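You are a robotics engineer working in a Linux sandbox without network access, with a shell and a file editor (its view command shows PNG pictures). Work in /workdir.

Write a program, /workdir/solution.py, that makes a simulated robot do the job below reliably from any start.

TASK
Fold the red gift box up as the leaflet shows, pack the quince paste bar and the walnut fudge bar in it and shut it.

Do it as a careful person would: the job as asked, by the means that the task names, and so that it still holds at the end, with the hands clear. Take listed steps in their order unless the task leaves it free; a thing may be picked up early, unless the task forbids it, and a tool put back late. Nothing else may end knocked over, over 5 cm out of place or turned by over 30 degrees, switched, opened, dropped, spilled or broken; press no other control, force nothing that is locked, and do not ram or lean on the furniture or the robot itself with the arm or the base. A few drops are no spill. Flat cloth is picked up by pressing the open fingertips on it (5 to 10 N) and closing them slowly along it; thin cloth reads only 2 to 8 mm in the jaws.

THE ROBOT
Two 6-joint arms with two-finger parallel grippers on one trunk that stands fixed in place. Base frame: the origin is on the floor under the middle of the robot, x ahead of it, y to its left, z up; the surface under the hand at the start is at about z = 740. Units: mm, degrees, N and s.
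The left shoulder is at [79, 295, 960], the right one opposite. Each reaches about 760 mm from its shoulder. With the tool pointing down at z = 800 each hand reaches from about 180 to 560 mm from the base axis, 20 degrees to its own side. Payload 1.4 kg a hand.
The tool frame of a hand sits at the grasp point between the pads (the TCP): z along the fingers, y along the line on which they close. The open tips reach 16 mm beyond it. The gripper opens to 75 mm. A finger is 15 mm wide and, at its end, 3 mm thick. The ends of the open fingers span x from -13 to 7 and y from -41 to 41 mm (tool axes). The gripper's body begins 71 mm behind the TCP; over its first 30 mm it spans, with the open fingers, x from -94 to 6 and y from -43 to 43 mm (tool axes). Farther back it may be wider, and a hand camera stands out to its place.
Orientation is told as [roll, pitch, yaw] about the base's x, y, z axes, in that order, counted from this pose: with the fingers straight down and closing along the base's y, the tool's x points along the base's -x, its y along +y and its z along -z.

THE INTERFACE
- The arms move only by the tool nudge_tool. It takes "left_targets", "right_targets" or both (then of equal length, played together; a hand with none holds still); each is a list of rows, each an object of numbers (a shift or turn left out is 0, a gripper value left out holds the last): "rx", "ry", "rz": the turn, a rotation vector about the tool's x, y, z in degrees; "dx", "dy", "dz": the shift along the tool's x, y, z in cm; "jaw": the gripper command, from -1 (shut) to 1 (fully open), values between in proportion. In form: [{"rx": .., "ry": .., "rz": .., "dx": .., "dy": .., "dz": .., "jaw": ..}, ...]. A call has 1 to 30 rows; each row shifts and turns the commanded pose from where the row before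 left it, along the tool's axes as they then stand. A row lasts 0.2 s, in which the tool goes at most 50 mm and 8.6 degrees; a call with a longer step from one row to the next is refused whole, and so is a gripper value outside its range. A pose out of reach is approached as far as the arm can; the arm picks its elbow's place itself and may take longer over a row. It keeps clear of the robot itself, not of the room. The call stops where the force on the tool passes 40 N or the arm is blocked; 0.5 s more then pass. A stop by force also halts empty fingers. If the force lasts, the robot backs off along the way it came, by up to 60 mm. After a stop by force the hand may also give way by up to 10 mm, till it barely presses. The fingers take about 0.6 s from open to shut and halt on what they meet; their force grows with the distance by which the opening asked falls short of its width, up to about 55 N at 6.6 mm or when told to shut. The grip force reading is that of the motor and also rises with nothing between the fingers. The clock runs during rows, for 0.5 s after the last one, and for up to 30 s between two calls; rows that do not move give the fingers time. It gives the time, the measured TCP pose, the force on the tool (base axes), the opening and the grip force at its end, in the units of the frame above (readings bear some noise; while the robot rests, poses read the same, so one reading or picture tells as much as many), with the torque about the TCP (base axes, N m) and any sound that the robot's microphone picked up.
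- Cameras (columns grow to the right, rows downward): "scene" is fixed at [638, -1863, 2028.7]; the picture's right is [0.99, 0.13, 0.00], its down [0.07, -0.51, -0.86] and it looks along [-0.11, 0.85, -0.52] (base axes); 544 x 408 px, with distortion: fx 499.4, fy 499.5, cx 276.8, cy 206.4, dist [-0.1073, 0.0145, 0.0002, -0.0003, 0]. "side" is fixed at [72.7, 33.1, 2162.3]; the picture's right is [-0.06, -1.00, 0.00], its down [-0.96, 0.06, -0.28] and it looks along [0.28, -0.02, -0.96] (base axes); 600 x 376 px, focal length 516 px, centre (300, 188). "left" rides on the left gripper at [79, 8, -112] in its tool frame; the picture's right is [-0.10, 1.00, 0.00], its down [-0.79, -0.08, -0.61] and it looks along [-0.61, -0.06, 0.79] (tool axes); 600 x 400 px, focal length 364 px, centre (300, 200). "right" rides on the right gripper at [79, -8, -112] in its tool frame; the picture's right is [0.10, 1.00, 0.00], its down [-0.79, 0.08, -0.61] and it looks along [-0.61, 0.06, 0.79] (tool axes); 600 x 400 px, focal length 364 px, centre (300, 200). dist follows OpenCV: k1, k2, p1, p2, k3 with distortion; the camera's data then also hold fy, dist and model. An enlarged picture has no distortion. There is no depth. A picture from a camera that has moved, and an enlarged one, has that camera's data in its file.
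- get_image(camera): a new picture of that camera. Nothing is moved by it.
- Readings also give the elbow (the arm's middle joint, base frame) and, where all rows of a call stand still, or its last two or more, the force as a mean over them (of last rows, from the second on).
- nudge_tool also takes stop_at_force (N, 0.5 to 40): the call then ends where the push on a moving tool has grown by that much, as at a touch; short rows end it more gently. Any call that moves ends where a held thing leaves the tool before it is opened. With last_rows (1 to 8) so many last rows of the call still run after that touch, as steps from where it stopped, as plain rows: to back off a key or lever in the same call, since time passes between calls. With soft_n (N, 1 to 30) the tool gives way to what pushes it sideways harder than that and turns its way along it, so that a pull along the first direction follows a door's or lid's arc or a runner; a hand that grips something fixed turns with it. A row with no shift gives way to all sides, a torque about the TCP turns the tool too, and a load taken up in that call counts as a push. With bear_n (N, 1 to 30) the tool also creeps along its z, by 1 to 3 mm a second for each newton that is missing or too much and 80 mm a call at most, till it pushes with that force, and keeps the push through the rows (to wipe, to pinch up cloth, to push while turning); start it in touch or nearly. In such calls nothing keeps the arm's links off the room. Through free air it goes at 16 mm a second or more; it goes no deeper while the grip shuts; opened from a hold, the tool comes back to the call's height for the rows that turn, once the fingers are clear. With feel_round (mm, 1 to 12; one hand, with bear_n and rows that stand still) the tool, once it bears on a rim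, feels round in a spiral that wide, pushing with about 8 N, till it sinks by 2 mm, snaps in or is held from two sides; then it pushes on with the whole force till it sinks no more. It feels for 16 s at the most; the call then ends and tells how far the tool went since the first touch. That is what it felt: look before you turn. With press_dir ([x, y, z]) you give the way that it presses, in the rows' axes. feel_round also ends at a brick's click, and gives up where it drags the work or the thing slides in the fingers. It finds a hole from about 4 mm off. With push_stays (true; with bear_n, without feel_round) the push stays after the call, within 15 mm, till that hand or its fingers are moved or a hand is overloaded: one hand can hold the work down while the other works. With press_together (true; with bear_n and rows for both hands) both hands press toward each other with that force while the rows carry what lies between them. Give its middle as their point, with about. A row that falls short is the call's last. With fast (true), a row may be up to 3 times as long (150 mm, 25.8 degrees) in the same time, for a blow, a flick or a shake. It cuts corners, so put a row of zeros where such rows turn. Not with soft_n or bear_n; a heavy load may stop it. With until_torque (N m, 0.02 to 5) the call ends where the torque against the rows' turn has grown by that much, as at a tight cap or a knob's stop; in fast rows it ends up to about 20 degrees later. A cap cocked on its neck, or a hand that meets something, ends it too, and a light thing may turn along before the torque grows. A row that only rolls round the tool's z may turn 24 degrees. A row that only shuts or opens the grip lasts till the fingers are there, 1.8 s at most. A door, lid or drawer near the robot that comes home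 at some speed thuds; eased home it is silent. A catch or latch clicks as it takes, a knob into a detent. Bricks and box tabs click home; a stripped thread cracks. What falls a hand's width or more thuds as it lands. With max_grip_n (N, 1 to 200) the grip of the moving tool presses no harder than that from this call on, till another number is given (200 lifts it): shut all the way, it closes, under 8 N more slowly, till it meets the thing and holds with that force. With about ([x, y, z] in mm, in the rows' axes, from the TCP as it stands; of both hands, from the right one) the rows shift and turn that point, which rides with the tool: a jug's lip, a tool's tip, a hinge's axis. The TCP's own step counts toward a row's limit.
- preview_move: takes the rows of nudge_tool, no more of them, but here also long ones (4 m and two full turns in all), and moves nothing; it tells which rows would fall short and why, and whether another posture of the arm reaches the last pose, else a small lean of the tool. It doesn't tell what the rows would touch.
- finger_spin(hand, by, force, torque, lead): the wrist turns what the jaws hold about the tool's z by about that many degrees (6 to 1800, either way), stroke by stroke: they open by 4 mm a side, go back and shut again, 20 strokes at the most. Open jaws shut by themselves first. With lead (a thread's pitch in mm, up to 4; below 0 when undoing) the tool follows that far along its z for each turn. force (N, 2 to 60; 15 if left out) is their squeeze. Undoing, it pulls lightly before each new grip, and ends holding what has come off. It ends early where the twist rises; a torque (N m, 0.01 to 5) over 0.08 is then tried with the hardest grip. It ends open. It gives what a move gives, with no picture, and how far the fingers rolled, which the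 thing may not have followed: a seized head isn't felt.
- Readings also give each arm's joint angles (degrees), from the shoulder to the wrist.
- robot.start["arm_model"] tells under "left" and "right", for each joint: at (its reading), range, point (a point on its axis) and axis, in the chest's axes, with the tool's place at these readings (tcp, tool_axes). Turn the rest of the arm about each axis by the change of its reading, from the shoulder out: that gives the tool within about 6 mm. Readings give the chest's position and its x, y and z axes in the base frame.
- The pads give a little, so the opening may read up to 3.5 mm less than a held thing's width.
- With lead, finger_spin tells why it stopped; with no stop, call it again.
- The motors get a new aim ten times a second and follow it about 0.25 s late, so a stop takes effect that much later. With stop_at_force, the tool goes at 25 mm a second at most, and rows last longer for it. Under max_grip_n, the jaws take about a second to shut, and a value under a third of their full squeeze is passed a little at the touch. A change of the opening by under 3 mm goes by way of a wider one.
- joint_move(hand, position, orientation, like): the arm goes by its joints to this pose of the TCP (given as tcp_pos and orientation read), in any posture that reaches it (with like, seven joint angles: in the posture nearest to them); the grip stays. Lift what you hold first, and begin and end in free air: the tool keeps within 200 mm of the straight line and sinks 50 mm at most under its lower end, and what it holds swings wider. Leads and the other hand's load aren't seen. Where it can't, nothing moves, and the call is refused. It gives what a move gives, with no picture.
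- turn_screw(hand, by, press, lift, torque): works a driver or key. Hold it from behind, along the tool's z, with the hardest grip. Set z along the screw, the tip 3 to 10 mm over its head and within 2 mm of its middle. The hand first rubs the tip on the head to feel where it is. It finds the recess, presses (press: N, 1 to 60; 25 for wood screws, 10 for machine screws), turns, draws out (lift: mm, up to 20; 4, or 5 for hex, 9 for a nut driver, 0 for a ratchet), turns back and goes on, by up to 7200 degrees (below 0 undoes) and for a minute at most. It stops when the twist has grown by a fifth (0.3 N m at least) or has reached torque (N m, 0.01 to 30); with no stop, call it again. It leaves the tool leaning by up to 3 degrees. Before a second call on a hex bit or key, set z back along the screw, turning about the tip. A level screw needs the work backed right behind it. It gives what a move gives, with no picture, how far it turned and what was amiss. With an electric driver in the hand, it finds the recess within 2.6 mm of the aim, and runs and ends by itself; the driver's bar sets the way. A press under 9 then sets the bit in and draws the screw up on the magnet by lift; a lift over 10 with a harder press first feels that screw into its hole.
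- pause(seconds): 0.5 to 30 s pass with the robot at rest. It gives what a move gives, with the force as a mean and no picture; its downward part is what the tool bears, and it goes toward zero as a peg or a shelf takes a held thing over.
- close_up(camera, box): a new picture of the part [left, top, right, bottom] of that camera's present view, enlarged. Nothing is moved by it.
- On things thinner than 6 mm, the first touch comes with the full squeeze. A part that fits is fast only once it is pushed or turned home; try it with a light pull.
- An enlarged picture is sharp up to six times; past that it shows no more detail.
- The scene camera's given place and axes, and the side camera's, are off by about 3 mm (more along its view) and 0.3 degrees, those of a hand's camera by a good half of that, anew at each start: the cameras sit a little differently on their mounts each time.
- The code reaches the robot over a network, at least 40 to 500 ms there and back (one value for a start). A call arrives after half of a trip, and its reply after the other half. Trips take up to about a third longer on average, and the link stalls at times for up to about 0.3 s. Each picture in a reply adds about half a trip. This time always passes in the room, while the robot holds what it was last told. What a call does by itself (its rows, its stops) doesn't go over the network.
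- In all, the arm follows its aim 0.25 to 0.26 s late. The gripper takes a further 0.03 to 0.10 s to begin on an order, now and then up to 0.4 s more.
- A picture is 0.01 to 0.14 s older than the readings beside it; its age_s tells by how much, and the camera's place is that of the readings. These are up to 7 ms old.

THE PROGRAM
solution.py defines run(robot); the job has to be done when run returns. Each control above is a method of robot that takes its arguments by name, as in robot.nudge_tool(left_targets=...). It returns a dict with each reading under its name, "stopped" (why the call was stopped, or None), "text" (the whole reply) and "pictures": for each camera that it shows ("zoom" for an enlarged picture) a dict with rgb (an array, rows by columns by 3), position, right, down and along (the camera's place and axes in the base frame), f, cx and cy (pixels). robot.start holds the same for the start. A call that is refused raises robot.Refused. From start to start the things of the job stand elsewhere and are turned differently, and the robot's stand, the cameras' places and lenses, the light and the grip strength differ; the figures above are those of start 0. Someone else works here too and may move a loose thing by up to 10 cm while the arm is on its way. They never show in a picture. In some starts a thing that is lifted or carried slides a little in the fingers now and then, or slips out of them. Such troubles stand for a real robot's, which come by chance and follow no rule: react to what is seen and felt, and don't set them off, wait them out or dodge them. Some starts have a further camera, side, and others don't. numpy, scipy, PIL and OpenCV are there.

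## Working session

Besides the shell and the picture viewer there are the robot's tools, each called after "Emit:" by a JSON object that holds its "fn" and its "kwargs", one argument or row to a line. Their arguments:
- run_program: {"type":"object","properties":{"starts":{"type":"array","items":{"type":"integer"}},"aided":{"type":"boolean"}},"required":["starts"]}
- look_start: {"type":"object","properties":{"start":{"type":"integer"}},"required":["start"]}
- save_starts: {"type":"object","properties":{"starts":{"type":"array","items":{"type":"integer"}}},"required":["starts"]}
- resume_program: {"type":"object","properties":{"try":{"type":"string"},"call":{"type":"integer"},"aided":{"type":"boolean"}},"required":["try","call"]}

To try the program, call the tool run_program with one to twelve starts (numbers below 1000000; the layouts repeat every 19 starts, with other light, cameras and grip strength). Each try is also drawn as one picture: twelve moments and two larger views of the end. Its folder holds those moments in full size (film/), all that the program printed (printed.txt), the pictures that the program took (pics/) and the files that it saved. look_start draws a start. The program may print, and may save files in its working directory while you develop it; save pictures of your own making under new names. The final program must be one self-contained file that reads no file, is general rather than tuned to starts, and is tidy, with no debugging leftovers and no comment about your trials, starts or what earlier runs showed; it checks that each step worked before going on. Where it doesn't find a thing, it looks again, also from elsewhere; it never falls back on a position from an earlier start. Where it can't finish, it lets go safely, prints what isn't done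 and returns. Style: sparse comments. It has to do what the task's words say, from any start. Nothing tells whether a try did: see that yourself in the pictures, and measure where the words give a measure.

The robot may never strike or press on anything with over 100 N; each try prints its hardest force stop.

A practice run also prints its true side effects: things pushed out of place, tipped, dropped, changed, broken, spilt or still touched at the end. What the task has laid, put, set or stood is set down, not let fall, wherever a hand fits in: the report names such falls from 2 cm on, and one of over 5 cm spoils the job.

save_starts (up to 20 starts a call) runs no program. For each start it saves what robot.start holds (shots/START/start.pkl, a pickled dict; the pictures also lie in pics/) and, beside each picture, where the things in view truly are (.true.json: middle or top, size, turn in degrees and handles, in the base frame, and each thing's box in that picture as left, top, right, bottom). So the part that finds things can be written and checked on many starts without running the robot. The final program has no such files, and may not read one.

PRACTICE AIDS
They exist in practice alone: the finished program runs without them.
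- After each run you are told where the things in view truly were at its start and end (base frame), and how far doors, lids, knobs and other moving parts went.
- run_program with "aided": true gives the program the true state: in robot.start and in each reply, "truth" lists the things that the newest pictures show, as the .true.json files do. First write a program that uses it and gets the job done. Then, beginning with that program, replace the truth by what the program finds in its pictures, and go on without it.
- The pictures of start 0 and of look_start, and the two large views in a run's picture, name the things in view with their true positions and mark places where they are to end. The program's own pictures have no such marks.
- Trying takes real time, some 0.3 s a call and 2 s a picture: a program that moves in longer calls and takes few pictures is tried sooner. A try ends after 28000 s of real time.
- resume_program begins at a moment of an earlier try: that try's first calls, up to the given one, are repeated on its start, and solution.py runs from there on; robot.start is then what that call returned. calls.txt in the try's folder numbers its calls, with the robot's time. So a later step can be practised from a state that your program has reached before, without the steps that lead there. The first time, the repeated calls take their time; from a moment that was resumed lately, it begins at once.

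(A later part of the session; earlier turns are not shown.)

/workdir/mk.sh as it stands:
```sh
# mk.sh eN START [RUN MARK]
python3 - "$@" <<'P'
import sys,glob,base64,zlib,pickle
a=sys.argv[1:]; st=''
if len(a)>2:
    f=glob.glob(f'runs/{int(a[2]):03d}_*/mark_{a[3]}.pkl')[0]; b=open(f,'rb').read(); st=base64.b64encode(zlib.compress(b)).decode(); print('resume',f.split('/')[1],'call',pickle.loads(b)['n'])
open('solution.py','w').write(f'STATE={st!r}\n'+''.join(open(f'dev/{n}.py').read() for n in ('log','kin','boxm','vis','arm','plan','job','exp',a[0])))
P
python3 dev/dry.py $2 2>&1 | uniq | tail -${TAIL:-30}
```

```bash
cd /workdir && cat dev/arm.py dev/exp.py dev/e16.py
```

```text
PLAY = np.radians([0.2, 0.0, 0.0, 0.12, 0.18, 0.18])
LAG = vec(0.1, 0.1, 0.1, 0.6, 0.6, 0.6)
STIFF = vec(80, 80, 80, 40, 10, 10) * 1000
TIP = vec(0, 0, 16)
UP = vec(0, 0, 1)
MIDDLE = vec(400, 0, TABLE)
HAND = np.array([(x, y, -82, 12) for x in (-83, -44, -5) for y in (-32, 0, 32)]
                + [(-44.5, 0, z, 31) for z in (-105, -135, -170)]
                + [(79, 0, -112, 20), (40, 0, -118, 9), (5, 0, -124, 9)], float)


class Failed(Exception):
    pass


class Step:
    """A pose of a hand, told by a working point on it (`tip`, tool axes), and the force to exert there."""

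    def __init__(self, at, R, push=(0, 0, 0), jaw=None, tip=TIP, speed=None):
        self.at, self.R, self.push, self.jaw, self.tip, self.speed = at, R, vec(*push), jaw, vec(*tip), speed
        self.p = at - R @ self.tip

    def but(self, shift=(0, 0, 0), **changes):
        same = dict(at=self.at + shift, R=self.R, push=self.push, jaw=self.jaw, tip=self.tip, speed=self.speed)
        return Step(**{**same, **changes})


def hand(camera, pitch=0.0, roll=0.0):
    """Fingers down with the camera at that azimuth; the body then leans to the tool's y (roll) and x (pitch)."""
    return turn((0, 0, 1), camera - 180) @ DOWN @ turn((1, 0, 0), roll) @ turn((0, 1, 0), -pitch)


class Frame:
    """Axes that lie in the box's plane. They may be mirrored, so that one routine serves both sides."""

    def __init__(self, box, first=(1, 0), second=(0, 1), origin=(0, 0)):
        self.R, self.t = box.R @ np.c_[(*first, 0), (*second, 0), UP], box.at(*origin)
        self.flip = vec(1, round(np.linalg.det(self.R)), 1)

    def at(self, *xyz):
        return self.R @ vec(*xyz) + self.t

    def local(self, p):
        return (p - self.t) @ self.R

    def __call__(self, at, R, push=(0, 0, 0), jaw=None, tip=TIP, speed=None):
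        return Step(self.at(*at), self.R @ R * self.flip, self.R @ vec(*push), jaw, self.flip * tip, speed)

    def under(self, x, radius, angle, R, inward=0.0, normal=0.0, **more):
        """A step on the outside of a panel that is raised by `angle` about the first axis."""
        c, s = np.cos(np.radians(angle)), np.sin(np.radians(angle))
        out, n = vec(0, -c, s), vec(0, s, c)
        return self(vec(x, 0, CARD / 2) + radius * out - CARD / 2 * n, R, normal * n - inward * out, **more)


class Arm:
    """One arm: its calibration, and the command that leads it through the joints' friction."""

    def __init__(self, name, start):
        self.name = name
        self.chain = Chain(start['arm_model'][name], vec(*start['chest position']))
        self.cal = np.zeros(18)
        self.band = np.radians([0.25, 1.15, 1.1, 1.2, 0.9, 0.8])
        self.jaw = 1.0
        self.read(start)
        self.sent = p, R = self.chain.fk(self.q)[:2]
        self.rest_at(self.q)
        view = View(start['pictures'][name])
        self.mount = R.T @ (view.p - p), R.T @ view.R

    def rest_at(self, q):
        self.aim, self.want, self.side, self.trim = q, q, np.zeros(6), np.zeros(6)
        self.push, self.tip = np.zeros(3), TIP

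    def read(self, reply):
        n = self.name
        q = np.radians(np.array(reply[n + '_joint angles'])[REAL])
        self.q = self.chain.ik(vec(*reply[n + '_tcp_pos']), from_rpy(reply[n + '_orientation']), q, False)[0]
        self.force = vec(*reply[n + '_wrist_force'])
        self.width = reply[n + '_width']

    def true(self, q, side=0.0, cal=None):
        cal = self.cal if cal is None else cal
        p, R = self.chain.fk(q + np.radians(cal[:6]) - PLAY * side)[:2]
        E = expm(np.radians(cal[9:12]))
        return E @ (p - MIDDLE) + MIDDLE + cal[6:9], E @ R

    def pose(self):
        return self.true(self.q, self.side)

    def point(self):
        p, R = self.pose()
        return p + R @ self.tip

    def step(self):
        """Where the arm is meant to be now."""
        p, R = self.true(self.aim)
        return Step(p + R @ self.tip, R, self.push, self.jaw, self.tip)

    def jacobian(self):
        _, R, J, _ = self.chain.fk(self.aim)
        return np.vstack([J[:3] + np.cross(J[3:].T, R @ self.tip).T, J[3:]])

    def camera(self, q, side=0.0, cal=None):
        cal = self.cal if cal is None else cal
        p, R = self.true(q, side, cal)
        return p + R @ (self.mount[0] + cal[12:15]), R @ self.mount[1] @ expm(np.radians(cal[15:]))

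    def aimed(self, eye, at, roll=0.0):
        """The tool pose that puts the camera at `eye`, looking at `at`."""
        z = unit(at - eye)
        x = unit(np.cross(vec(0, 0, 1), z))
        R = np.c_[x, np.cross(z, x), z] @ turn((0, 0, 1), roll) @ self.mount[1].T
        return eye - R @ self.mount[0], R

    def joints(self, p, R, near):
        E, off = expm(np.radians(self.cal[9:12])), np.radians(self.cal[:6])
        q = self.chain.ik(E.T @ (p - MIDDLE - self.cal[6:9]) + MIDDLE, E.T @ R, near + off, False)
        return q[0] - off, q[1]

    def solve(self, p, R):
        """Joints for a true pose, elbow up, whatever the present posture."""
        q = self.joints(p, R, np.radians([25, 30, 95, 45, 90, 0]))[0]
        q[5] = (q[5] + np.pi) % (2 * np.pi) - np.pi
        return self.joints(p, R, q)

    def distance(self, p):
        return np.linalg.norm((p - self.chain.points[0])[:2])

    def easy(self, p):
        """The orientation with a straight wrist at p, leaning outward only as far as the reach demands."""
        x, y, _ = self.chain.points[0] - p
        return hand(np.degrees(np.arctan2(y, x)), np.clip((self.distance(p) - 450) * 0.27, 0, 35))

    def balls(self, q):
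        """Spheres (x, y, z, radius) round the hand without its fingertips, its camera and the forearm."""
        p, R = self.true(q)
        points = self.chain.fk(q)[3]
        points = points + (p + R @ vec(-44.5, 0, -131) - points[5])
        out = [np.c_[p + HAND[:, :3] @ R.T, HAND[:, 3]], np.r_[points[4], 42], np.r_[points[3], 42]]
        out += [np.r_[points[3] + (points[2] - points[3]) * s, 40] for s in (0.2, 0.4, 0.6, 0.8, 1)]
        return np.vstack(out)

    def room(self, q):
        return np.degrees(np.minimum(q - self.chain.lo, self.chain.hi - q).min())

    def check(self, q, miss, goal):
        balls = self.balls(q)
        if miss > 1 or self.room(q) < 0 or (balls[:, 2] - balls[:, 3]).min() < TABLE:
            raise Failed('the %s hand cannot reach %s' % (self.name, goal.at.round()) + dbg(self, q, miss))

    def comfort(self, steps):
        """The least room, in degrees, that the joints keep to their limits at these steps."""
        return min(self.room(q) - 10 * miss for step in steps for q, miss in [self.solve(step.p, step.R)])

    def row(self, q):
        """The next row, which takes the joints to q and bends their springs for the wanted push."""
        lead, self.aim = LAG * (q - self.aim), q
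        want = q + self.trim
        self.side, self.want = np.clip(self.side + (want - self.want) / np.radians(0.25), -1, 1), want
        bend = self.jacobian()[:3].T @ self.push / STIFF
        qc = np.clip(want + bend + (self.band + PLAY) * self.side + lead, self.chain.lo + 0.01, self.chain.hi - 0.01)
        p, R = self.chain.fk(qc)[:2]
        p0, R0 = self.sent
        d, w = R0.T @ (p - p0), logm(R0.T @ R)
        k = min(1, 48 / max(np.linalg.norm(d), 1e-9), 0.147 / max(np.linalg.norm(w), 1e-9))
        self.sent = p0 + R0 @ d * k, R0 @ expm(w * k)
        values = np.r_[d * k / 10, np.degrees(w * k), self.jaw]
        return dict(zip(('dx', 'dy', 'dz', 'rx', 'ry', 'rz', 'jaw'), map(float, values)))


class Rig:
    def __init__(self, robot):
        self.robot = robot
        self.left, self.right = Arm('left', robot.start), Arm('right', robot.start)
        self.arms = self.left, self.right
        self.last = robot.start

    def take(self, reply):
        self.last = reply
        for arm in self.arms:
            arm.read(reply)
        return reply

    def jump(self, arm, p, R):
        q = arm.joints(p, R, arm.q)[0]
        p, R = arm.chain.fk(q)[:2]
        self.take(self.robot.joint_move(hand=arm.name, position=p.tolist(), orientation=to_rpy(R).tolist()))
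        arm.sent = p, R
        arm.rest_at(q)

    def play(self, rows, **options):
        for i in range(0, len(next(iter(rows.values()))), 30):
            reply = self.take(self.robot.nudge_tool(
                **{arm.name + '_targets': r[i:i + 30] for arm, r in rows.items()}, **options))
            if reply['stopped']:
                for arm in self.arms:
                    arm.sent = arm.chain.fk(arm.q)[:2]
                    arm.rest_at(arm.q)
                raise Failed(reply['stopped'])
            if 'out of reach' in reply['text']:
                raise Failed([l for l in reply['text'].split('\n') if 'out of reach' in l][0])
        return reply

    def move(self, paths, speed=120.0, rest=1, trimmed=False, **options):
        """Leads each arm through its list of steps; the lists are played together."""
        now, tracks = {arm: (arm.step(), arm.aim) for arm in paths}, {arm: [] for arm in paths}
        for goals in zip(*paths.values()):
            n, legs = 1, []
            for arm, goal in zip(paths, goals):
                here, pace = now[arm][0], goal.speed or speed
                start, twist = here.p + here.R @ goal.tip, logm(here.R.T @ goal.R)
                goal = goal.but(jaw=here.jaw) if goal.jaw is None else goal
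                legs.append((arm, here, goal, start, twist))
                n = max(n, np.linalg.norm(goal.at - start) / (0.2 * pace), np.linalg.norm(goal.push - here.push) / 5,
                        np.degrees(np.linalg.norm(twist)) / min(6.5, 0.15 * pace), 1.5 * abs(goal.jaw - here.jaw))
            n = int(np.ceil(n - 0.05))
            for arm, here, goal, start, twist in legs:
                q = now[arm][1]
                for s in np.arange(1, n + 1) / n:
                    R = here.R @ expm(twist * s)
                    q, miss = arm.joints(start + (goal.at - start) * s - R @ goal.tip, R, q)
                    arm.check(q, miss, goal)
                    tracks[arm].append((q, here.push + (goal.push - here.push) * s, here.jaw + (goal.jaw - here.jaw) * s, goal.tip))
                now[arm] = goal, q
        rows = {arm: [] for arm in paths}
        for arm, track in tracks.items():
            for q, arm.push, arm.jaw, arm.tip in track + track[-1:] * rest:
                arm.trim = arm.trim * (1 if trimmed else 0.7)
                rows[arm].append(arm.row(q))
        return self.play(rows, **options)

    def settle(self, arms, within=1.0, tries=2, loose=None, gain=0.9):
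        """Trims the commands until the working points are where they are meant to be, except along `loose`."""
        for _ in range(tries):
            rows = {}
            for arm in arms:
                goal = arm.step()
                e, w = goal.at - arm.point(), logm(goal.R @ arm.pose()[1].T)
                if loose is not None:
                    e = e - loose * (e @ loose)
                if np.linalg.norm(e) > within or np.linalg.norm(w) > 0.025 * within:
                    arm.trim = arm.trim + gain * np.linalg.solve(arm.jacobian(), np.r_[e, w])
                    rows[arm] = [arm.row(arm.aim) for _ in range(2)]
            if not rows:
                break
            self.play(rows)

    def swing(self, goals, speed=250.0, rest=1):
        """Takes the arms through free air to these steps, straight in the joints' space."""
        ends = {arm: arm.solve(goal.p, goal.R) for arm, goal in goals.items()}
        n = 1
        for arm, (q, miss) in ends.items():
            arm.check(q, miss, goals[arm])
            poses = [arm.true(arm.aim + (q - arm.aim) * s) for s in np.linspace(0, 1, 11)]
            for a, b in zip(poses, poses[1:]):
                n = max(n, 10 * np.linalg.norm(b[0] - a[0]) / (0.18 * speed), 10 * np.degrees(np.linalg.norm(logm(a[1].T @ b[1]))) / 7.5)
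            arm.push, arm.trim, arm.tip = np.zeros(3), np.zeros(6), goals[arm].tip
            if goals[arm].jaw is not None:
                arm.jaw = goals[arm].jaw
        steps = np.linspace(0, 1, int(np.ceil(n)) + 1)[1:].tolist() + [1] * rest
        return self.play({arm: [arm.row(q0 + (q - q0) * s) for q0 in [arm.aim] for s in steps] for arm, (q, _) in ends.items()})

    def look(self, arm):
        view = View(self.robot.get_image(camera=arm.name)['pictures'][arm.name])
        R = view.R @ arm.mount[1].T
        view.arm, view.side = arm, arm.side.copy()
        view.q = arm.chain.ik(view.p - R @ arm.mount[0], R, arm.q, False)[0]
        view.p, view.R = arm.camera(view.q, view.side)
        return view


CAL_SPREAD = vec(3, 3, 3, 4, 3, 3, 12, 12, 12, 1, 1, 1, 1.7, 1.7, 1.7, 0.2, 0.2, 0.2)


def sight(view, box):
    """The camera's pose in the flat blank's frame, from the blank's outline; None if it isn't seen well."""
    box, shifts, close = fit_box([view], box, dict(x=40, y=40, yaw=10), (25, 5), (40, 30, 20, 12, 8, 5, 3, 3))
    if sum(close.values()) >= 110:
        return box.local(view.p + shifts[0, :3]), box.R.T @ expm(np.radians(shifts[0, 3:])) @ view.R


def calibrate(sights, box, spread=(30, 30, 3)):
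    """Fits both arms' errors and the blank's place to the sights. Returns the blank and each sight's miss."""
    arms = list(dict.fromkeys(view.arm for view, _ in sights))

    def unpack(x):
        return (box.but(**{n: box[n] + d * s for n, d, s in zip(('x', 'y', 'yaw'), x, spread)}),
                dict(zip(arms, x[3:].reshape(-1, 18) * CAL_SPREAD)))

    def errors(x):
        model, cals = unpack(x)
        out = []
        for view, (p, R) in sights:
            p1, R1 = view.arm.camera(view.q, view.side, cals[view.arm])
            p2, R2 = model.at(*p), model.R @ R
            out.append(np.r_[p1 - p2 + (R1 - R2)[:, 2] * 160, np.degrees(logm(R1 @ R2.T)) * 4])
        return np.r_[np.ravel(out), 0.7 * x]

    fit = least_squares(errors, np.zeros(3 + 18 * len(arms)))
    box, cals = unpack(fit.x)
    for arm in arms:
        arm.cal = cals[arm]
    return box, np.linalg.norm(fit.fun[:6 * len(sights)].reshape(-1, 6), axis=1)


SURVEY = [(65, 90, 35, 380), (15, 75, -70, 290), (50, 112, 70, 290), (55, 66, -60, 290), (15, 103, 0, 270), (52, 66, 45, 290)]


def survey_joints(arm, at, wrist, distance):
    """Joints with the given wrist angles that put `at` in the middle of the picture, the hand well off the table."""
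    def miss(q):
        p, R = arm.camera(np.r_[q, np.radians(wrist)])
        return p + R[:, 2] * distance - at
    while True:
        q = np.r_[least_squares(miss, np.radians([25, 20, 100])).x, np.radians(wrist)]
        if arm.true(q)[0][2] > TABLE + 85 or distance > 500:
            return q
        distance += 10


np.set_printoptions(precision=1,suppress=True,linewidth=170)
SHORT={'front wall':'front','back wall':'back','lid':'lid','tuck flap':'tuck'}
for _s,_n in (('left','L'),('right','R')):
    for _a,_b in (('front ear','fear'),('back ear','bear'),('lid wing','wing'),('outer wall','outer'),('wall top','top'),('inner wall','inner')): SHORT[_s+' '+_a]=_b+_n
def truth(r):
    out={}
    for t in r.get('truth',[]):
        if t['name']=='red gift box': out['box']=(t['centre'],t['yaw'],t['tilt'])
        elif 'now' in t: out[SHORT[t['name'][13:]]]=t['now']
        elif 'bar' in t['name']: out[t['name'].split()[0]]=(t['centre'],t['yaw'])
    return out
def run(robot):
    robot=Logged(robot)
    try: go(robot)
    finally: robot.save()
DRY=False
def dbg(a,q,m): b=a.balls(q); return f' miss {m:.0f} q {np.degrees(q).round()} low {(b[:,2]-b[:,3]).min()-TABLE:.0f}'
class X(Job):
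    """experiment helper: works in the true box frame"""
    def __init__(s,robot):
        s.robot=robot; s.T={}; s.extra={}
        if STATE:
            import base64,zlib
            d=_pk.loads(zlib.decompress(base64.b64decode(STATE))); now=robot.start
            for c in d['start']['pictures'].values(): c['rgb']=np.zeros((8,8,3),'u1')
            robot.start=d['start']; s.rig=Rig(robot); s.T=d['T']; robot.n=d['n']; s.extra=d.get('extra',{})
            for a in s.rig.arms:
                a.rest_at(d[a.name]['aim']); a.__dict__.update(d[a.name])
        else: s.rig=Rig(robot)
        s.L,s.R=s.left,s.right=s.arms=s.rig.arms; s.__dict__.update(s.extra)
        s.upd(robot.start); s.box=s.real; globals()['JOB']=s
        take=s.rig.take
        def tk(r): s.upd(r); return take(r)
        s.rig.take=tk
    def mark(s,name):
        s.extra={k:getattr(s,k) for k in ('side','near','far') if hasattr(s,k)}
        st={k:v for k,v in s.robot.start.items() if k not in('truth','pictures','text')}
        st['pictures']={c:{k:v for k,v in p.items() if k!='rgb'} for c,p in s.robot.start['pictures'].items()}
        d=dict(start=st,T=s.T,n=s.robot.n,extra=s.extra,**{a.name:{k:getattr(a,k) for k in('cal','side','jaw','aim','sent','q','want','trim','push','tip')} for a in s.rig.arms})
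        _pk.dump(d,open(f'mark_{name}.pkl','wb')); print('MARK',name,s.robot.n)
    def home(s):
        for a,k in ((s.L,1),(s.R,-1)): s.rig.jump(a,vec(330,k*300,930),DOWN)
    def survey(s):
        s.home(); box=s.box; S=[]
        for a,k in ((s.L,1),(s.R,-1)):
            for *w,d in SURVEY:
                q=survey_joints(a,box.at(0,20),w,d); P=a.true(q)
                s.rig.swing({a:Step(*P,tip=(0,0,0))},rest=3)
                if DRY: continue
                v=s.rig.look(a); t=sight(v,box)
                if t: S.append((v,t))
                else: print('no sight',a.name,w)
            s.rig.swing({a:Step(vec(330,k*300,930),DOWN)})
        if not DRY:
            b,m=calibrate(S,box,(.3,.3,.3)); print('cal',b.state,m,[a.cal.round(2).tolist() for a in s.rig.arms])
    def upd(s,r):
        s.T.update(truth(r))
    def note(s,tag,*arms):
        for a in arms: s.st(a,tag)
    def expect(s,**k): s.box=s.box.but(**k)
    def see(s,*a,**k):
        if not DRY: s.box=s.real
    @property
    def real(s):
        c,y,_=s.T['box']; return Box(c[0],c[1],y,**{k:v for k,v in s.T.items() if k in PANELS})
    def F(s,side=1): return Frame(s.box,(side,0))
    def mv(s,a,steps,speed=120,tag=None,**k):
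        s.rig.move({a:steps},speed,**k)
        if tag is not None: s.st(a,tag)
    def go(s,a,step,**k): s.rig.swing({a:step},**k)
    def st(s,a,tag=''):
        b=s.real; tip=b.local(a.point()); g=a.step(); w=np.degrees(logm(g.R@a.pose()[1].T))@b.R
        snd=[l for l in s.rig.last.get('text','').split('\n') if 'sound' in l or 'click' in l or 'heard' in l]
        i=lambda v:'(%d %d %d)'%tuple(np.round(v))
        print(tag,a.name[0],s.robot.n,'tip',i(tip),'err',i(b.local(g.at)-tip),'rot',i(w),'F',i(a.force@b.R),'w%.1f'%a.width,'|',s.state(),*snd)
    def state(s):
        return ' '.join(f'{k}={v:.{int(abs(v)<3)}f}' for k,v in s.T.items() if k not in('quince','walnut','box') and abs(v)>0.45)+' box %d,%d,%d %d %d'%(*s.T['box'][0],*s.T['box'][1:])
    def look(s,c=(0,0,20),w=220,cam='side'):
        c0=s.robot.start['pictures'][cam]; d=s.box.at(*c)-c0['position']; z=d@c0['along']
        x=c0['cx']+c0['f']*(d@c0['right'])/z; y=c0['cy']+c0['f']*(d@c0['down'])/z; w=w*c0['f']/z
        W,H=(600,376) if cam=='side' else (544,408)
        s.upd(s.robot.close_up(camera=cam,box=[max(0,int(x-w)),max(0,int(y-.66*w)),min(W,int(x+w)),min(H,int(y+.66*w))])); print('   look',s.state())
    def pause(s,t,a,tag=''):
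        s.rig.take(s.robot.pause(seconds=t)); s.st(a,f'{tag} +{t}s')
def go(robot):
    x=X(robot); x.loosen_front(); x.raise_back(); x.raise_front(); x.turn_box(Box(410,0,-90))
```

```bash
cd /workdir && cat dev/dry.py dev/boxm.py dev/vis.py dev/plan.py dev/geo.py dev/log.py dev/lib.py dev/sheet.py
```

```text
"""dry run of solution.py against a kinematic stand-in: prints reach warnings and clearances"""
import pickle,sys,numpy as np,builtins,os
ns={}; exec(open('solution.py').read(),ns); exec(open('dev/geo.py').read(),ns)
st=pickle.load(open(f'shots/{sys.argv[1]}/start.pkl','rb'))
import json,glob
st['truth']=[t for f in glob.glob(f'shots/{sys.argv[1]}/pics/*.true.json') for t in json.load(open(f))['things']]
class Fake:
    class Refused(Exception): pass
    def __init__(s):
        s.start=st; s.r={k:v for k,v in st.items() if k not in('pictures','truth')}; s.t=0
        s.ch={h:ns['Chain'](st['arm_model'][h],np.array(st['chest position'])) for h in ('left','right')}
        s.pose={h:(np.array(st[h+'_tcp_pos']),ns['from_rpy'](st[h+'_orientation'])) for h in s.ch}; s.q={h:s.ch[h].q0 for h in s.ch}
        s.arms={h:ns['Arm'](h,st) for h in s.ch}
        if ns['STATE']:
            import base64,zlib
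            d=pickle.loads(zlib.decompress(base64.b64decode(ns['STATE'])))
            for h in s.ch: s.q[h]=d[h]['aim']; s.put(h,*d[h]['sent']); s.arms[h].cal=d[h]['cal']
    def put(s,h,p,R):
        s.pose[h]=p,R; s.q[h]=s.ch[h].ik(p,R,s.q[h])[0]; q=np.degrees(s.q[h])
        s.r.update({h+'_tcp_pos':list(p),h+'_orientation':list(ns['to_rpy'](R)),h+'_joint angles':list(np.insert(q,2,0))})
    def joint_move(s,hand,position,orientation,**k):
        s.put(hand,np.array(position),ns['from_rpy'](orientation)); return dict(s.r)
    def nudge_tool(s,left_targets=None,right_targets=None,**k):
        m=1e9; worst={}
        for i in range(len(left_targets or right_targets)):
            for h,rows in (('left',left_targets),('right',right_targets)):
                if rows:
                    r=rows[i];p,R=s.pose[h]; s.put(h,p+R@np.array([r.get(k,0) for k in('dx','dy','dz')])*10,R@ns['expm'](np.radians([r.get(k,0) for k in('rx','ry','rz')])))
            for h,rows in (('left',left_targets),('right',right_targets)):
                if rows and 'JOB' in ns:
                    p,R=s.arms[h].true(s.q[h]); P,Lb=ns['cloud'](ns['Step'](p,R,tip=(0,0,0)),rows[i]['jaw'])
                    B=s.arms[h].balls(s.q[h])[-7:]; P=np.vstack([P[::2]]+[b[:3]+b[3]*ns['SPH'][::2] for b in B]); Lb=np.r_[Lb[::2],['arm']*(7*60)]
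                    keep=(Lb!='tip')&(P[:,2]<1000); P,Lb=P[keep],Lb[keep]
                    if len(P) and not np.any(ns['JOB'].arms[h=='right'].push):
                      for name,(Rp,t) in ns['JOB'].box.panels().items():
                        near=abs((P-t)@Rp[:,2])<8
                        if near.any():
                            d=ns['panel_dist'](P[near],name,Rp,t)[0]; j=d.argmin()
                            if d[j]<4: worst.setdefault((h[0],name,str(Lb[near][j])),i)
            a,b=[s.arms[h].balls(s.q[h]) for h in s.ch]
            m=min(m,(np.linalg.norm(a[:,None,:3]-b[None,:,:3],axis=2)-a[:,None,3]-b[None,:,3]).min()); s.t+=.2
        s.t+=.7
        if worst and os.environ.get('HIT'): builtins.print('call',ns['JOB'].robot.n,'touch',' '.join('/'.join(k)+'@%d'%i for k,i in worst.items()))
        if m<10: builtins.print('ARMS CLOSE',round(m),np.round(s.pose['left'][0]),np.round(s.pose['right'][0]))
        return dict(s.r)
    def get_image(s,camera,**k): s.t+=.3; return dict(stopped=None,pictures={camera:st['pictures'][camera]})
    def close_up(s,camera,**k): s.t+=.3; return dict(stopped=None,pictures={'zoom':st['pictures'][camera]})
    def pause(s,seconds): s.t+=seconds; return dict(s.r)
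ns['print']=lambda *a: builtins.print(*a) if (len(sys.argv)>2 or str(a[0]).startswith(('REACH','=='))) else None
ns['Arm'].pose=lambda s:s.true(s.aim)
ns["DRY"]=True; f=Fake(); os.chdir('/tmp'); ns['run'](f); print('sim time',f.t)


# The blank, in its own frame: u to the right, v towards the lid, w up from the table.
TABLE = 740.0
CARD = 2.6


def mirrored(half):
    return half + [(-u, v) for u, v in half[::-1]]


def blank_panels():
    """name: (parent, point on the crease, direction of the crease, outline)"""
    ear = [(84.9, 57.2), (131.6, 57.4), (135.3, 61.2), (135.3, 101.5), (110.3, 115.5), (84.9, 117.3)]
    wing = [(76.6, 122.5), (87.6, 124), (99.3, 129.5), (111, 138.8), (122.6, 151.8), (133.6, 167.1),
            (133.6, 198.1), (76.6, 217.9)]
    panels = {
        'base': (None, (0, 0), (1, 0), mirrored([(88.3, -54.1), (88.3, 54.1)])),
        'front': ('base', (0, -54.1), (-1, 0), mirrored(
            [(4, -109), (9.3, -112.8), (11, -119.2), (86, -119.2), (86, -54.1)])),
        'back': ('base', (0, 54.1), (1, 0), mirrored([(86, 54.1), (86, 120)])),
        'lid': ('back', (0, 118.8), (1, 0), mirrored([(77.8, 118.8), (77.8, 225.1)])),
        'tuck': ('lid', (0, 223.9), (1, 0), mirrored(
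            [(72.8, 223.9), (72.8, 261), (71.1, 269.6), (66.2, 276.9), (58.9, 281.8), (50.3, 283.5)])),
    }
    for s, n in ((1, 'R'), (-1, 'L')):
        for name, parent, at, outline in (
                ('fear', 'front', 84.9, [(u, -v) for u, v in ear[::-1]]),
                ('bear', 'back', 84.9, ear),
                ('wing', 'lid', 76.6, wing),
                ('outer', 'base', 88.3, [(88.3, -54.3), (99, -55.5), (154.6, -55.5), (154.6, 55.5), (99, 55.5), (88.3, 54.3)]),
                ('top', 'outer' + n, 153.4, [(153.4, -51.5), (160, -51.5), (160, 51.5), (153.4, 51.5)]),
                ('inner', 'top' + n, 160.0, [(160, -51.5), (223.7, -48.3), (223.7, 48.3), (160, 51.5)])):
            panels[name + n] = (parent, (s * at, 0), (0, -s), [(s * u, v) for u, v in outline[::s]])
    return panels


PANELS = blank_panels()


def panel_poses(folds):
    """Turn and shift of each panel from the flat blank, for fold angles in degrees."""
    poses = {}
    for name, (parent, at, axis, _) in PANELS.items():
        R, t = poses[parent] if parent else (np.eye(3), np.zeros(3))
        angle = folds.get(name, 0)
        if angle:
            c, E = vec(*at, CARD / 2), turn((*axis, 0), angle)
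            R, t = R @ E, t + R @ (c - E @ c)
        poses[name] = R, t
    return poses


def edge_samples(outline, step=4.0):
    points, along = [], []
    for a, b in zip(outline, outline[1:] + outline[:1]):
        a, b = vec(*a, 0), vec(*b, 0)
        n = int(round(np.linalg.norm(b - a) / step))
        for i in range(n):
            points.append(a + (b - a) * (i + 0.5) / n)
            along.append(unit(b - a))
    return np.array(points), np.array(along)


EDGES = {name: edge_samples(p[3]) for name, p in PANELS.items()}
CORNERS = {name: np.array([(u, v, w) for u, v in p[3] for w in (0, CARD)]) for name, p in PANELS.items()}


class Box:
    """Where the box lies and how far each crease is folded."""

    def __init__(self, x, y, yaw, **folds):
        self.state = dict(x=x, y=y, yaw=yaw, **folds)
        self.R, self.t = turn((0, 0, 1), yaw), vec(x, y, TABLE)

    def __getitem__(self, name):
        return self.state.get(name, 0.0)

    def but(self, **changes):
        return Box(**{**self.state, **changes})

    def at(self, u, v, w=0.0):
        return self.R @ vec(u, v, w) + self.t

    def local(self, p):
        return (p - self.t) @ self.R

    def panels(self):
        return {name: (self.R @ R, self.R @ t + self.t) for name, (R, t) in panel_poses(self.state).items()}


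class View:
    """A picture without distortion and its camera's pose."""

    def __init__(self, picture):
        self.f, self.c = picture['f'], vec(picture['cx'], picture['cy'])
        self.rgb = picture['rgb']
        if 'dist' in picture:
            K = np.array([[self.f, 0, self.c[0] - 0.5], [0, picture['fy'], self.c[1] - 0.5], [0, 0, 1]])
            self.rgb = cv2.undistort(self.rgb, K, np.array(picture['dist'], float))
        self.p = vec(*picture['position'])
        self.R = Rotation.from_matrix(np.c_[picture['right'], picture['down'], picture['along']]).as_matrix()
        smooth = cv2.GaussianBlur(self.rgb.astype(np.float32), (0, 0), 0.7)
        self.light = smooth.mean(2)
        self.red = (smooth[..., 0] - smooth[..., 1:].max(2)) / (smooth[..., 0] + 15)
        card = self.red > 0.5
        self.bright = np.median(self.light[card]) * 1.1 if card.sum() > 50 else 50.0

    def project(self, X, shift=None):
        p, R = self.p, self.R
        if shift is not None:
            p, R = p + shift[:3], expm(np.radians(shift[3:])) @ R
        d = (X - p) @ R
        return self.f * d[..., :2] / np.maximum(d[..., 2:], 5.0) + self.c

    def sample(self, image, x, outside=np.nan):
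        return map_coordinates(image, [x[..., 1] - 0.5, x[..., 0] - 0.5], order=1, cval=outside)

    def evidence(self):
        """1 on red card, -1 on what is light and not red, 0 on what may be a hand."""
        return np.float32(self.red > 0.42) - np.float32((self.red < 0.3) & (self.light > self.bright))

    def silhouette(self, box, shift=None):
        mask = np.zeros(self.red.shape, np.uint8)
        for name, (R, t) in box.panels().items():
            x = self.project(CORNERS[name] @ R.T + t, shift)
            cv2.fillConvexPoly(mask, cv2.convexHull(np.int32(np.clip(x - 0.5, -2e4, 2e4) * 8)), 1, shift=3)
        return mask

    def matches(self, box, shift, reach):
        """For points on the model's outline, the nearest step from red to light along the normal."""
        mask, found = self.silhouette(box, shift), {}
        steps = np.arange(-reach - 4, reach + 4.01, 0.5)
        for name, (R, t) in box.panels().items():
            P, T = EDGES[name]
            N = np.cross(T, (0, 0, 1))
            x, ahead, out, top = (self.project((P + d) @ R.T + t, shift) for d in (0, T, N, vec(0, 0, CARD)))
            n = (ahead - x)[:, ::-1] * (-1, 1)
            n *= (np.sign(((out - x) * n).sum(1)) / (np.linalg.norm(n, axis=1) + 1e-9))[:, None]
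            upper = (((top - x) * n).sum(1) > 0)[:, None]
            x, P = np.where(upper, top, x), P + upper * vec(0, 0, CARD)
            free = (self.sample(mask, x + 2.5 * n, 1) == 0) & (self.sample(mask, x + 5 * n, 1) == 0)
            P, x, n = P[free], x[free], n[free]
            line = x[:, None] + steps[:, None] * n[:, None]
            red, light = self.sample(self.red, line), self.sample(self.light, line)
            step = ((red[:, 7:-8] > 0.4) & (red[:, 8:-7] <= 0.4) & (red[:, 15:] < 0.28)
                    & (light[:, 15:] > self.bright))
            i = np.flatnonzero(step.any(1))
            if len(i):
                k = np.where(step[i], np.abs(steps[7:-8]), 1e9).argmin(1) + 7
                offset = steps[k] + 0.5 * (red[i, k] - 0.4) / (red[i, k] - red[i, k + 1])
                found[name] = P[i], n[i], x[i] + offset[:, None] * n[i]
        return found


def fit_box(views, box, free, slack, reaches):
    """Fits the box's `free` values (name: spread) and each camera's pose (spread `slack`) to the outline.

    Returns the box, the cameras' shifts and the number of close edge points on each panel."""
    names = list(free)
    spread = np.r_[list(free.values()), np.repeat(np.array(slack * len(views), float), 3)]
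    x = np.zeros(len(spread))

    def unpack(x):
        x = x * spread
        return box.but(**{n: box[n] + d for n, d in zip(names, x)}), x[len(names):].reshape(-1, 6)

    def errors(x):
        model, shifts = unpack(x)
        poses = model.panels()
        return [(name, ((view.project(P @ poses[name][0].T + poses[name][1], shift) - to) * n).sum(1))
                for view, shift, found in zip(views, shifts, seen) for name, (P, n, to) in found.items()]

    for reach in reaches:
        model, shifts = unpack(x)
        seen = [view.matches(model, shift, reach) for view, shift in zip(views, shifts)]
        if not any(seen):
            return box, unpack(x * 0)[1], {}
        scale = max(reach / 5, 0.7)
        for _ in range(3):
            e = np.concatenate([e for _, e in errors(x)])
            J = np.array([np.concatenate([e for _, e in errors(x + d)]) - e for d in np.eye(len(x)) * 1e-4]).T * 1e4
            w = 0.3 / (scale ** 2 + e ** 2)
            x = x - np.linalg.solve(J.T @ (J * w[:, None]) + np.eye(len(x)), J.T @ (w * e) + x)
    close = {}
    for name, e in errors(x):
        close[name] = close.get(name, 0) + int((np.abs(e) < 1.5).sum())
    return *unpack(x), close


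GRID = 4.0


def table_grid(w=0.0):
    x, y = np.meshgrid(np.arange(0, 1100, GRID), np.arange(-800, 800, GRID))
    return np.dstack([x, y, np.full_like(x, TABLE + w)])


def search_blank(views):
    """The flat blank's rough place, by template, and the share of it that shows red."""
    grid = table_grid(CARD)
    seen = [view.sample(view.evidence(), view.project(grid), 0) for view in views]
    score = np.float32(np.max(seen, 0) + 0.3 * np.minimum(np.min(seen, 0), 0) * (np.max(seen, 0) <= 0))
    best = 0.0, None
    for yaw in range(-180, 180, 5):
        shape = np.zeros((161, 161), np.float32)
        for panel in PANELS.values():
            outline = np.array(panel[3]) @ turn((0, 0, 1), yaw)[:2, :2].T
            cv2.fillPoly(shape, [np.int32(np.round(outline / GRID + 80))], 1)
        kernel = 2 * shape - cv2.dilate(shape, np.ones((9, 9)))
        _, top, _, (i, j) = cv2.minMaxLoc(cv2.filter2D(score, -1, kernel, borderType=cv2.BORDER_CONSTANT))
        top /= np.abs(kernel).sum()
        if top > best[0]:
            best = top, Box(*grid[j, i, :2], yaw)
    return best[1], best[0]


# Nooks of the blank's outline in pairs; a fingertip in each cages the blank.
NOOKS = [((145, -65), (-145, 65)), ((145, -65), (-113, 127)), ((145, -65), (-87, 226)),
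         ((113, 127), (-113, 127)), ((0, -119), (87, 226))]
RIM = np.vstack([EDGES[name][0][::3] for name in PANELS])


def wrapped(angle):
    return (angle + 180) % 360 - 180


def apart(a, b):
    return (np.linalg.norm(a[:, None, :3] - b[None, :, :3], axis=2) - a[:, None, 3] - b[None, :, 3]).min()


def slid(box, goal, s):
    return box.but(x=box['x'] + (goal['x'] - box['x']) * s, y=box['y'] + (goal['y'] - box['y']) * s,
                   yaw=box['yaw'] + wrapped(goal['yaw'] - box['yaw']) * s)


def remaining(box, goal):
    return np.linalg.norm(box.t - goal.t) + 3 * abs(wrapped(box['yaw'] - goal['yaw']))


def plan_slide(arms, box, goal, near, far):
    """The nooks for the two arms, and the place nearest to the goal that they can bring the blank to."""
    pairs = [[(s * u, v) for u, v in pair[::k]] for pair in NOOKS for s in (1, -1) for k in (1, -1)]
    turn_by = wrapped(goal['yaw'] - box['yaw'])
    ends = [Box(goal['x'] + dx, goal['y'] + dy, box['yaw'] + turn_by * s)
            for s in (1, 0.85, 0.7, 0.55, 0.4, 0.2, 0) for dx in (0, -30, 30) for dy in (0, -40, 40, -80, 80)]
    for end in sorted(ends, key=lambda end: remaining(end, goal)):
        way = [slid(box, end, s) for s in np.linspace(0, 1, 7)]
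        if max((RIM @ b.R[0]).max() + b['x'] for b in way) > far:
            continue
        options = []
        for pair in pairs:
            spots = np.array([[b.at(*nook) for nook in pair] for b in way])
            reach = max(arm.distance(p) for row in spots for arm, p in zip(arms, row))
            if spots[..., 0].min() > max(near, 265) and reach < 565 and (spots[:, 0, 1] - spots[:, 1, 1]).min() > 60:
                options.append((max(reach, 470) - 0.2 * np.linalg.norm(spots[0, 0] - spots[0, 1]), pair, spots))
        for _, pair, spots in sorted(options, key=lambda option: option[0]):
            if all(apart(*(arm.balls(arm.solve(step.p, step.R)[0]) for arm, p in zip(arms, row)
                           for step in [Step(p, arm.easy(p))])) > 20 for row in spots[::2]):
                return pair, end
    return None, None
"""dev only: hand point cloud, clearances, drawings"""
from scipy.spatial import cKDTree
def hand_cloud(jaw):
    h=(jaw+1)*18.75; P=[]; L=[]
    for z in np.r_[np.arange(16.5,-20,-2.5),np.arange(-20,-72,-5)]:
        x0=np.interp(z,[-71,-52,-42,-25,15],[-94,-90,-60,-40,-7]); t=np.interp(z,[-50,-38,-10,16.5],[30,25,10,3])
        for s in (1,-1):
            for x in np.linspace(x0,7,2+int((7-x0)/4)):
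                for y in (h,h+t): P.append((x,s*y,z)); L.append('tip' if z>0 else 'fing')
            for y in np.linspace(h,h+t,2+int(t/4)):
                for x in (x0,7): P.append((x,s*y,z)); L.append('tip' if z>0 else 'fing')
    for x in np.linspace(-94,6,16):
        for y in np.linspace(-43,43,14):
            for z in np.linspace(-101,-71,5):
                if x in(-94,6) or abs(y)==43 or z in(-101,-71): P.append((x,y,z)); L.append('body')
    for z in np.arange(-101,-200,-7):
        for a in np.arange(0,6.28,.25): P.append((-44.5+31*np.cos(a),31*np.sin(a),z)); L.append('wrist')
    for c,r,l in (((79,0,-112),24,'cam'),((40,0,-118),9,'cam'),((20,0,-121),9,'cam'),((55,0,-116),9,'cam')):
        for p in SPH: P.append(np.array(c)+r*p); L.append(l)
    return np.array(P),np.array(L)
_i=np.arange(120)+.5; _z=1-2*_i/120; SPH=np.c_[np.sqrt(1-_z**2)*np.cos(_i*2.39996),np.sqrt(1-_z**2)*np.sin(_i*2.39996),_z]
_HC={}
def cloud(step,jaw=None,arm=None):
    jaw=round(step.jaw if jaw is None else jaw,1)
    if jaw not in _HC: _HC[jaw]=hand_cloud(jaw)
    P,L=_HC[jaw]; P=P@step.R.T+step.p
    if arm is not None:
        q,m=arm.solve(step.p,step.R)
        if m>1 or arm.room(q)<3: print('   REACH',round(m),np.degrees(q).round())
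        B=arm.balls(q)[-7:]; P=np.vstack([P]+[b[:3]+b[3]*SPH for b in B]); L=np.r_[L,['arm']*(7*120)]
    return P,L
def panel_dist(P,name,R,t):
    l=(P-t)@R; o=np.array(PANELS[name][3],float); a=o; d=np.roll(o,-1,0)-o
    s=np.clip(((l[:,None,:2]-a)*d).sum(2)/(d*d).sum(1),0,1); e=np.linalg.norm(l[:,None,:2]-a-s[...,None]*d,axis=2).min(1)
    y=l[:,1:2]; cr=((a[:,1]>y)!=(a[:,1]+d[:,1]>y))&(l[:,0:1]<a[:,0]+(y-a[:,1])*d[:,0]/np.where(d[:,1]==0,1e-9,d[:,1]))
    ins=cr.sum(1)%2==1; w=l[:,2]-CARD/2
    return np.hypot(np.where(ins,0,e),np.maximum(abs(w)-CARD/2,0)),ins,w
def clear(box,*items,lim=12,tag=''):
    """items: (step, jaw, arm)"""
    out=[]; C=[cloud(*i) for i in items]
    for k,(P,L) in enumerate(C):
        for name,(R,t) in box.panels().items():
            d,ins,w=panel_dist(P,name,R,t); i=d.argmin()
            if d[i]<lim:
                m=ins&(abs(w)<25); deep=min(w[m].max(),-w[m].min()) if d[i]<1.5 and m.any() else 0
                out.append(f'{k}:{name}/{L[i]} {d[i]:.0f}'+(f'(deep {deep:.0f})' if deep>0 else ''))
        m=L!='tip'; i=P[m,2].argmin()
        if P[m,2][i]-TABLE<lim-4: out.append(f'{k}:table/{L[m][i]} {P[m,2][i]-TABLE:.0f}')
    if len(C)==2:
        d,j=cKDTree(C[0][0]).query(C[1][0]); i=d.argmin()
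        if d[i]<40: out.append(f'HANDS {C[0][1][j[i]]}/{C[1][1][i]} {d[i]:.0f}')
    print(tag,'|',', '.join(out))
def draw(box,*items,views=((0,0),(90,0),(0,90)),size=420,span=420,c=(0,0,90),tag=''):
    C=[cloud(*i)[0] for i in items]; ims=[]
    for az,el in views:
        E=box.R@turn((0,0,1),az)@turn((1,0,0),-el); im=np.full((size,size,3),255,'u1')
        pr=lambda P:np.int32(((P-box.at(*c))@E)[:,[0,2]]*(1,-1)*size/span+size/2)
        for P,col in zip(C,((0,0,200),(0,140,0))):
            for x,y in pr(P):
                if 0<=x<size and 0<=y<size: im[y,x]=col
        for n,(R,t) in box.panels().items():
            cv2.polylines(im,[pr(np.array([(u,v,CARD/2) for u,v in PANELS[n][3]])@R.T+t)],True,(220,0,0),1)
        cv2.putText(im,str(tag),(4,16),0,.5,(0,0,0),1); ims.append(im)
    return np.hstack(ims)
def show(rows): cv2.imwrite('/workdir/pics/g.png',np.vstack(rows)[...,::-1])
import pickle as _pk, time as _time
class Logged:
    """dev only: records every call and reply"""
    def __init__(s, robot):
        s._r=robot; s.start=robot.start; s.Refused=robot.Refused; s.log=[('start',{},robot.start)]; s.t0=_time.time(); s.n=0
    def __getattr__(s,name):
        f=getattr(s._r,name)
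        def g(**k):
            s.n+=1
            r=f(**k); s.log.append((name,k,r)); return r
        return g
    def save(s):
        _pk.dump(s.log,open('log.pkl','wb')); print('real time',round(_time.time()-s.t0,1),'calls',s.n)
import sys,pickle,json,glob,time
sys.path.insert(0,'/workdir/dev'); import sheet
for _f in ('kin','boxm','vis','arm','plan','geo'): exec(compile(open(f'/workdir/dev/{_f}.py').read(),_f,'exec'))
np.set_printoptions(precision=1,suppress=True,linewidth=170)
def shot(s):
    st=pickle.load(open(f'/workdir/shots/{s}/start.pkl','rb'))
    return st,{t['name']:t for f in glob.glob(f'/workdir/shots/{s}/pics/*.true.json') for t in json.load(open(f))['things']}
def overlay(view,box,shift=None):
    im=view.rgb.copy()
    for n,(R,t) in box.panels().items():
        x=view.project(np.array([(u,v,CARD/2) for u,v in PANELS[n][3]])@R.T+t,shift)
        cv2.polylines(im,[np.int32(np.clip(x-.5,-2e4,2e4)*8)],True,(0,255,0),1,cv2.LINE_AA,3)
    return im
import pickle,sys,numpy as np,cv2
def load(run):
    import glob
    return pickle.load(open(glob.glob(f'/workdir/runs/{int(run):03d}_*')[0]+'/log.pkl','rb'))
def pics(log):
    return [(i,c,p) for i,(n,k,r) in enumerate(log) if i for c,p in r.get('pictures',{}).items()]
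def sheet(items,name,cols=3,size=(600,400),gain=1.0):
    rows=(len(items)+cols-1)//cols
    W=np.zeros((rows*size[1],cols*size[0],3),'u1')
    for j,(t,im) in enumerate(items):
        s=min(size[0]/im.shape[1],size[1]/im.shape[0]); im=cv2.resize(im,None,fx=s,fy=s,interpolation=cv2.INTER_AREA)[:size[1],:size[0]]
        im=np.clip(im*float(gain),0,255).astype('u1')
        cv2.putText(im,str(t),(4,16),0,.55,(0,255,255),2)
        W[j//cols*size[1]:j//cols*size[1]+im.shape[0],j%cols*size[0]:j%cols*size[0]+im.shape[1]]=im
    cv2.imwrite(f'/workdir/pics/{name}.png',W[...,::-1])
if __name__=='__main__':
    log=load(sys.argv[1]); P=pics(log)
    sel=eval('P['+sys.argv[2]+']') if len(sys.argv)>2 else P
    cols=int(sys.argv[3]) if len(sys.argv)>3 else 3
    w=int(sys.argv[4]) if len(sys.argv)>4 else 600
    sheet([(f'{i} {c}',p['rgb']) for i,c,p in sel],'s',cols,(w,w*2//3),1.2); print(len(P))
```

View /workdir/pics/leaf.png

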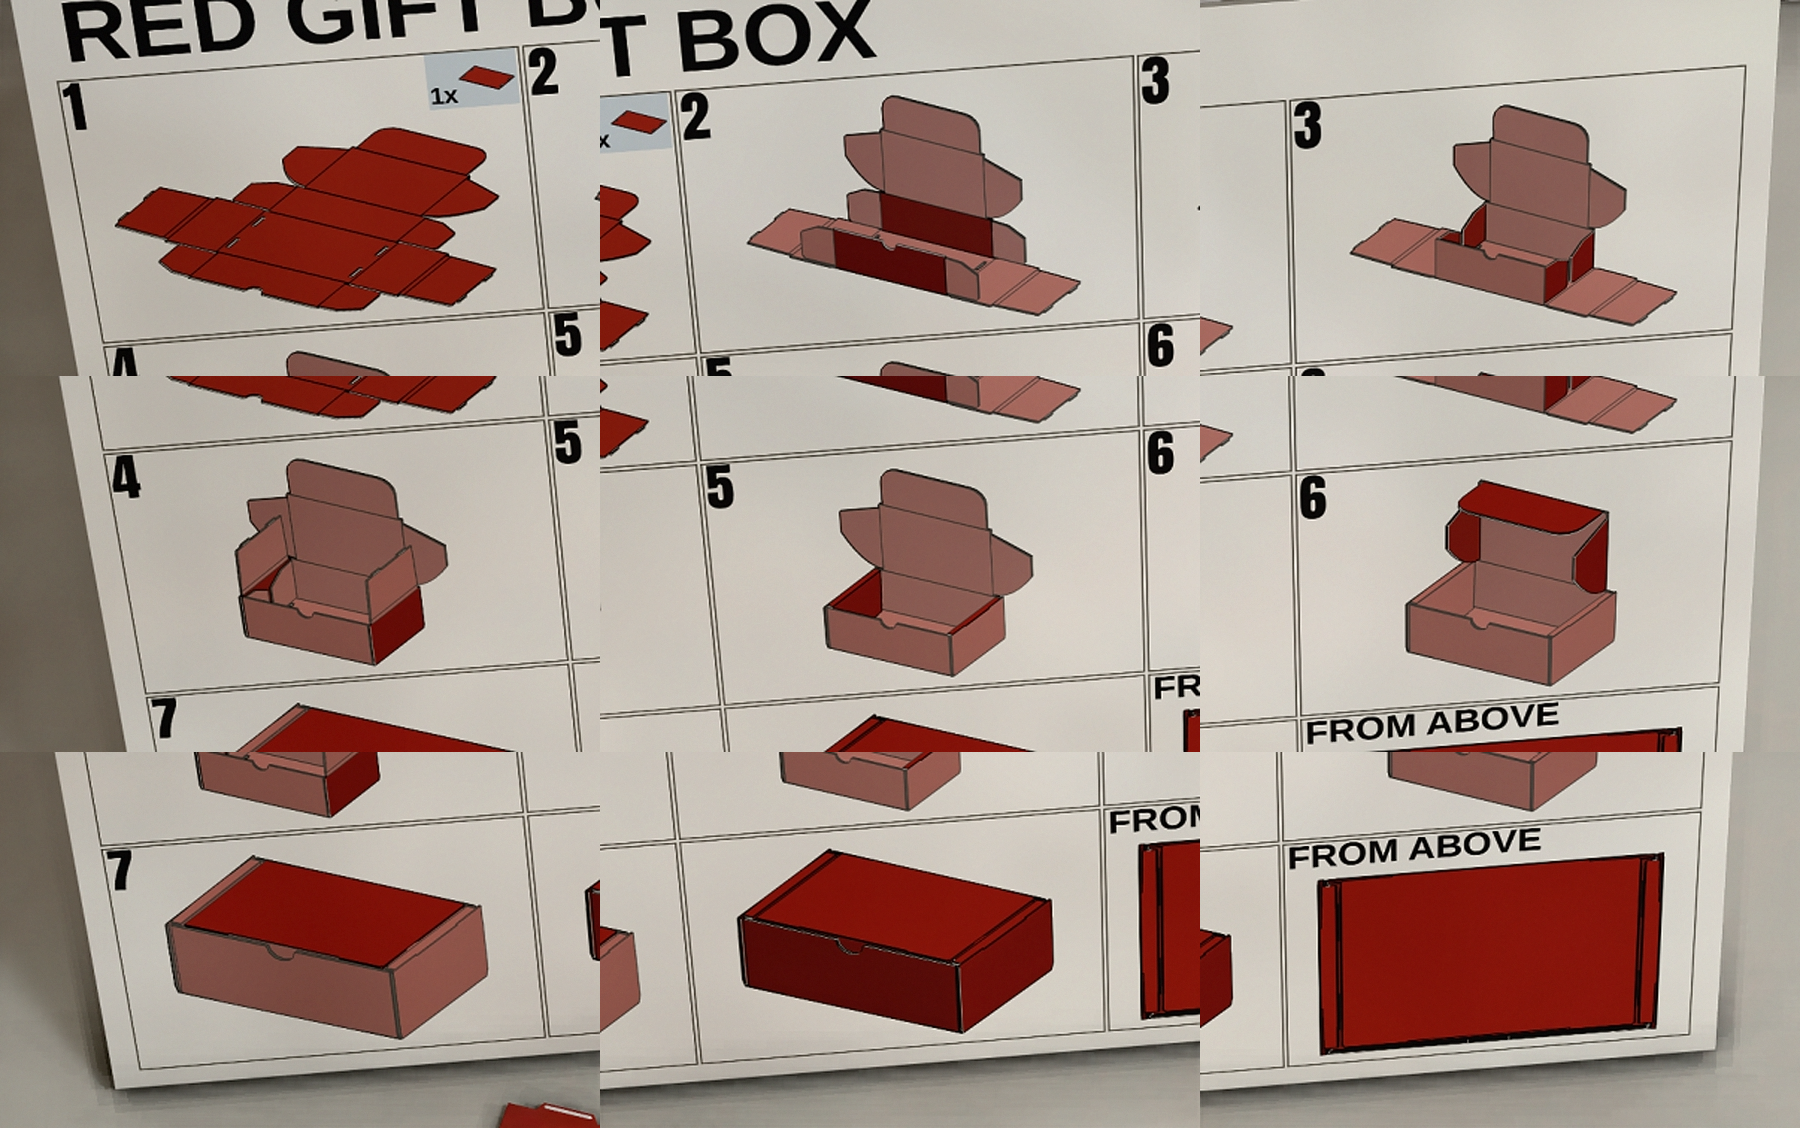

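```bash
cd /workdir && HIT=1 sh mk.sh e16 17 28 S
```

```text
resume 028_start17 call 40
call 48 touch l/base/fing@0 l/back/fing@0 l/lid/body@0
call 59 touch l/lid/body@3 l/tuck/body@4 l/lid/fing@5 l/tuck/fing@8
call 60 touch r/front/fing@0 r/fearL/cam@0 r/base/fing@1 r/front/body@3
ARMS CLOSE 8 [349.  45. 675.] [413. -40. 787.]
call 69 touch l/base/fing@0 l/back/fing@0 l/lid/body@0 l/bearL/body@0 l/wingL/wrist@0 l/outerL/fing@0 l/wingL/body@1 l/back/body@2
call 72 touch l/front/fing@2
call 73 touch l/front/fing@8
sim time 102.60000000000062
```

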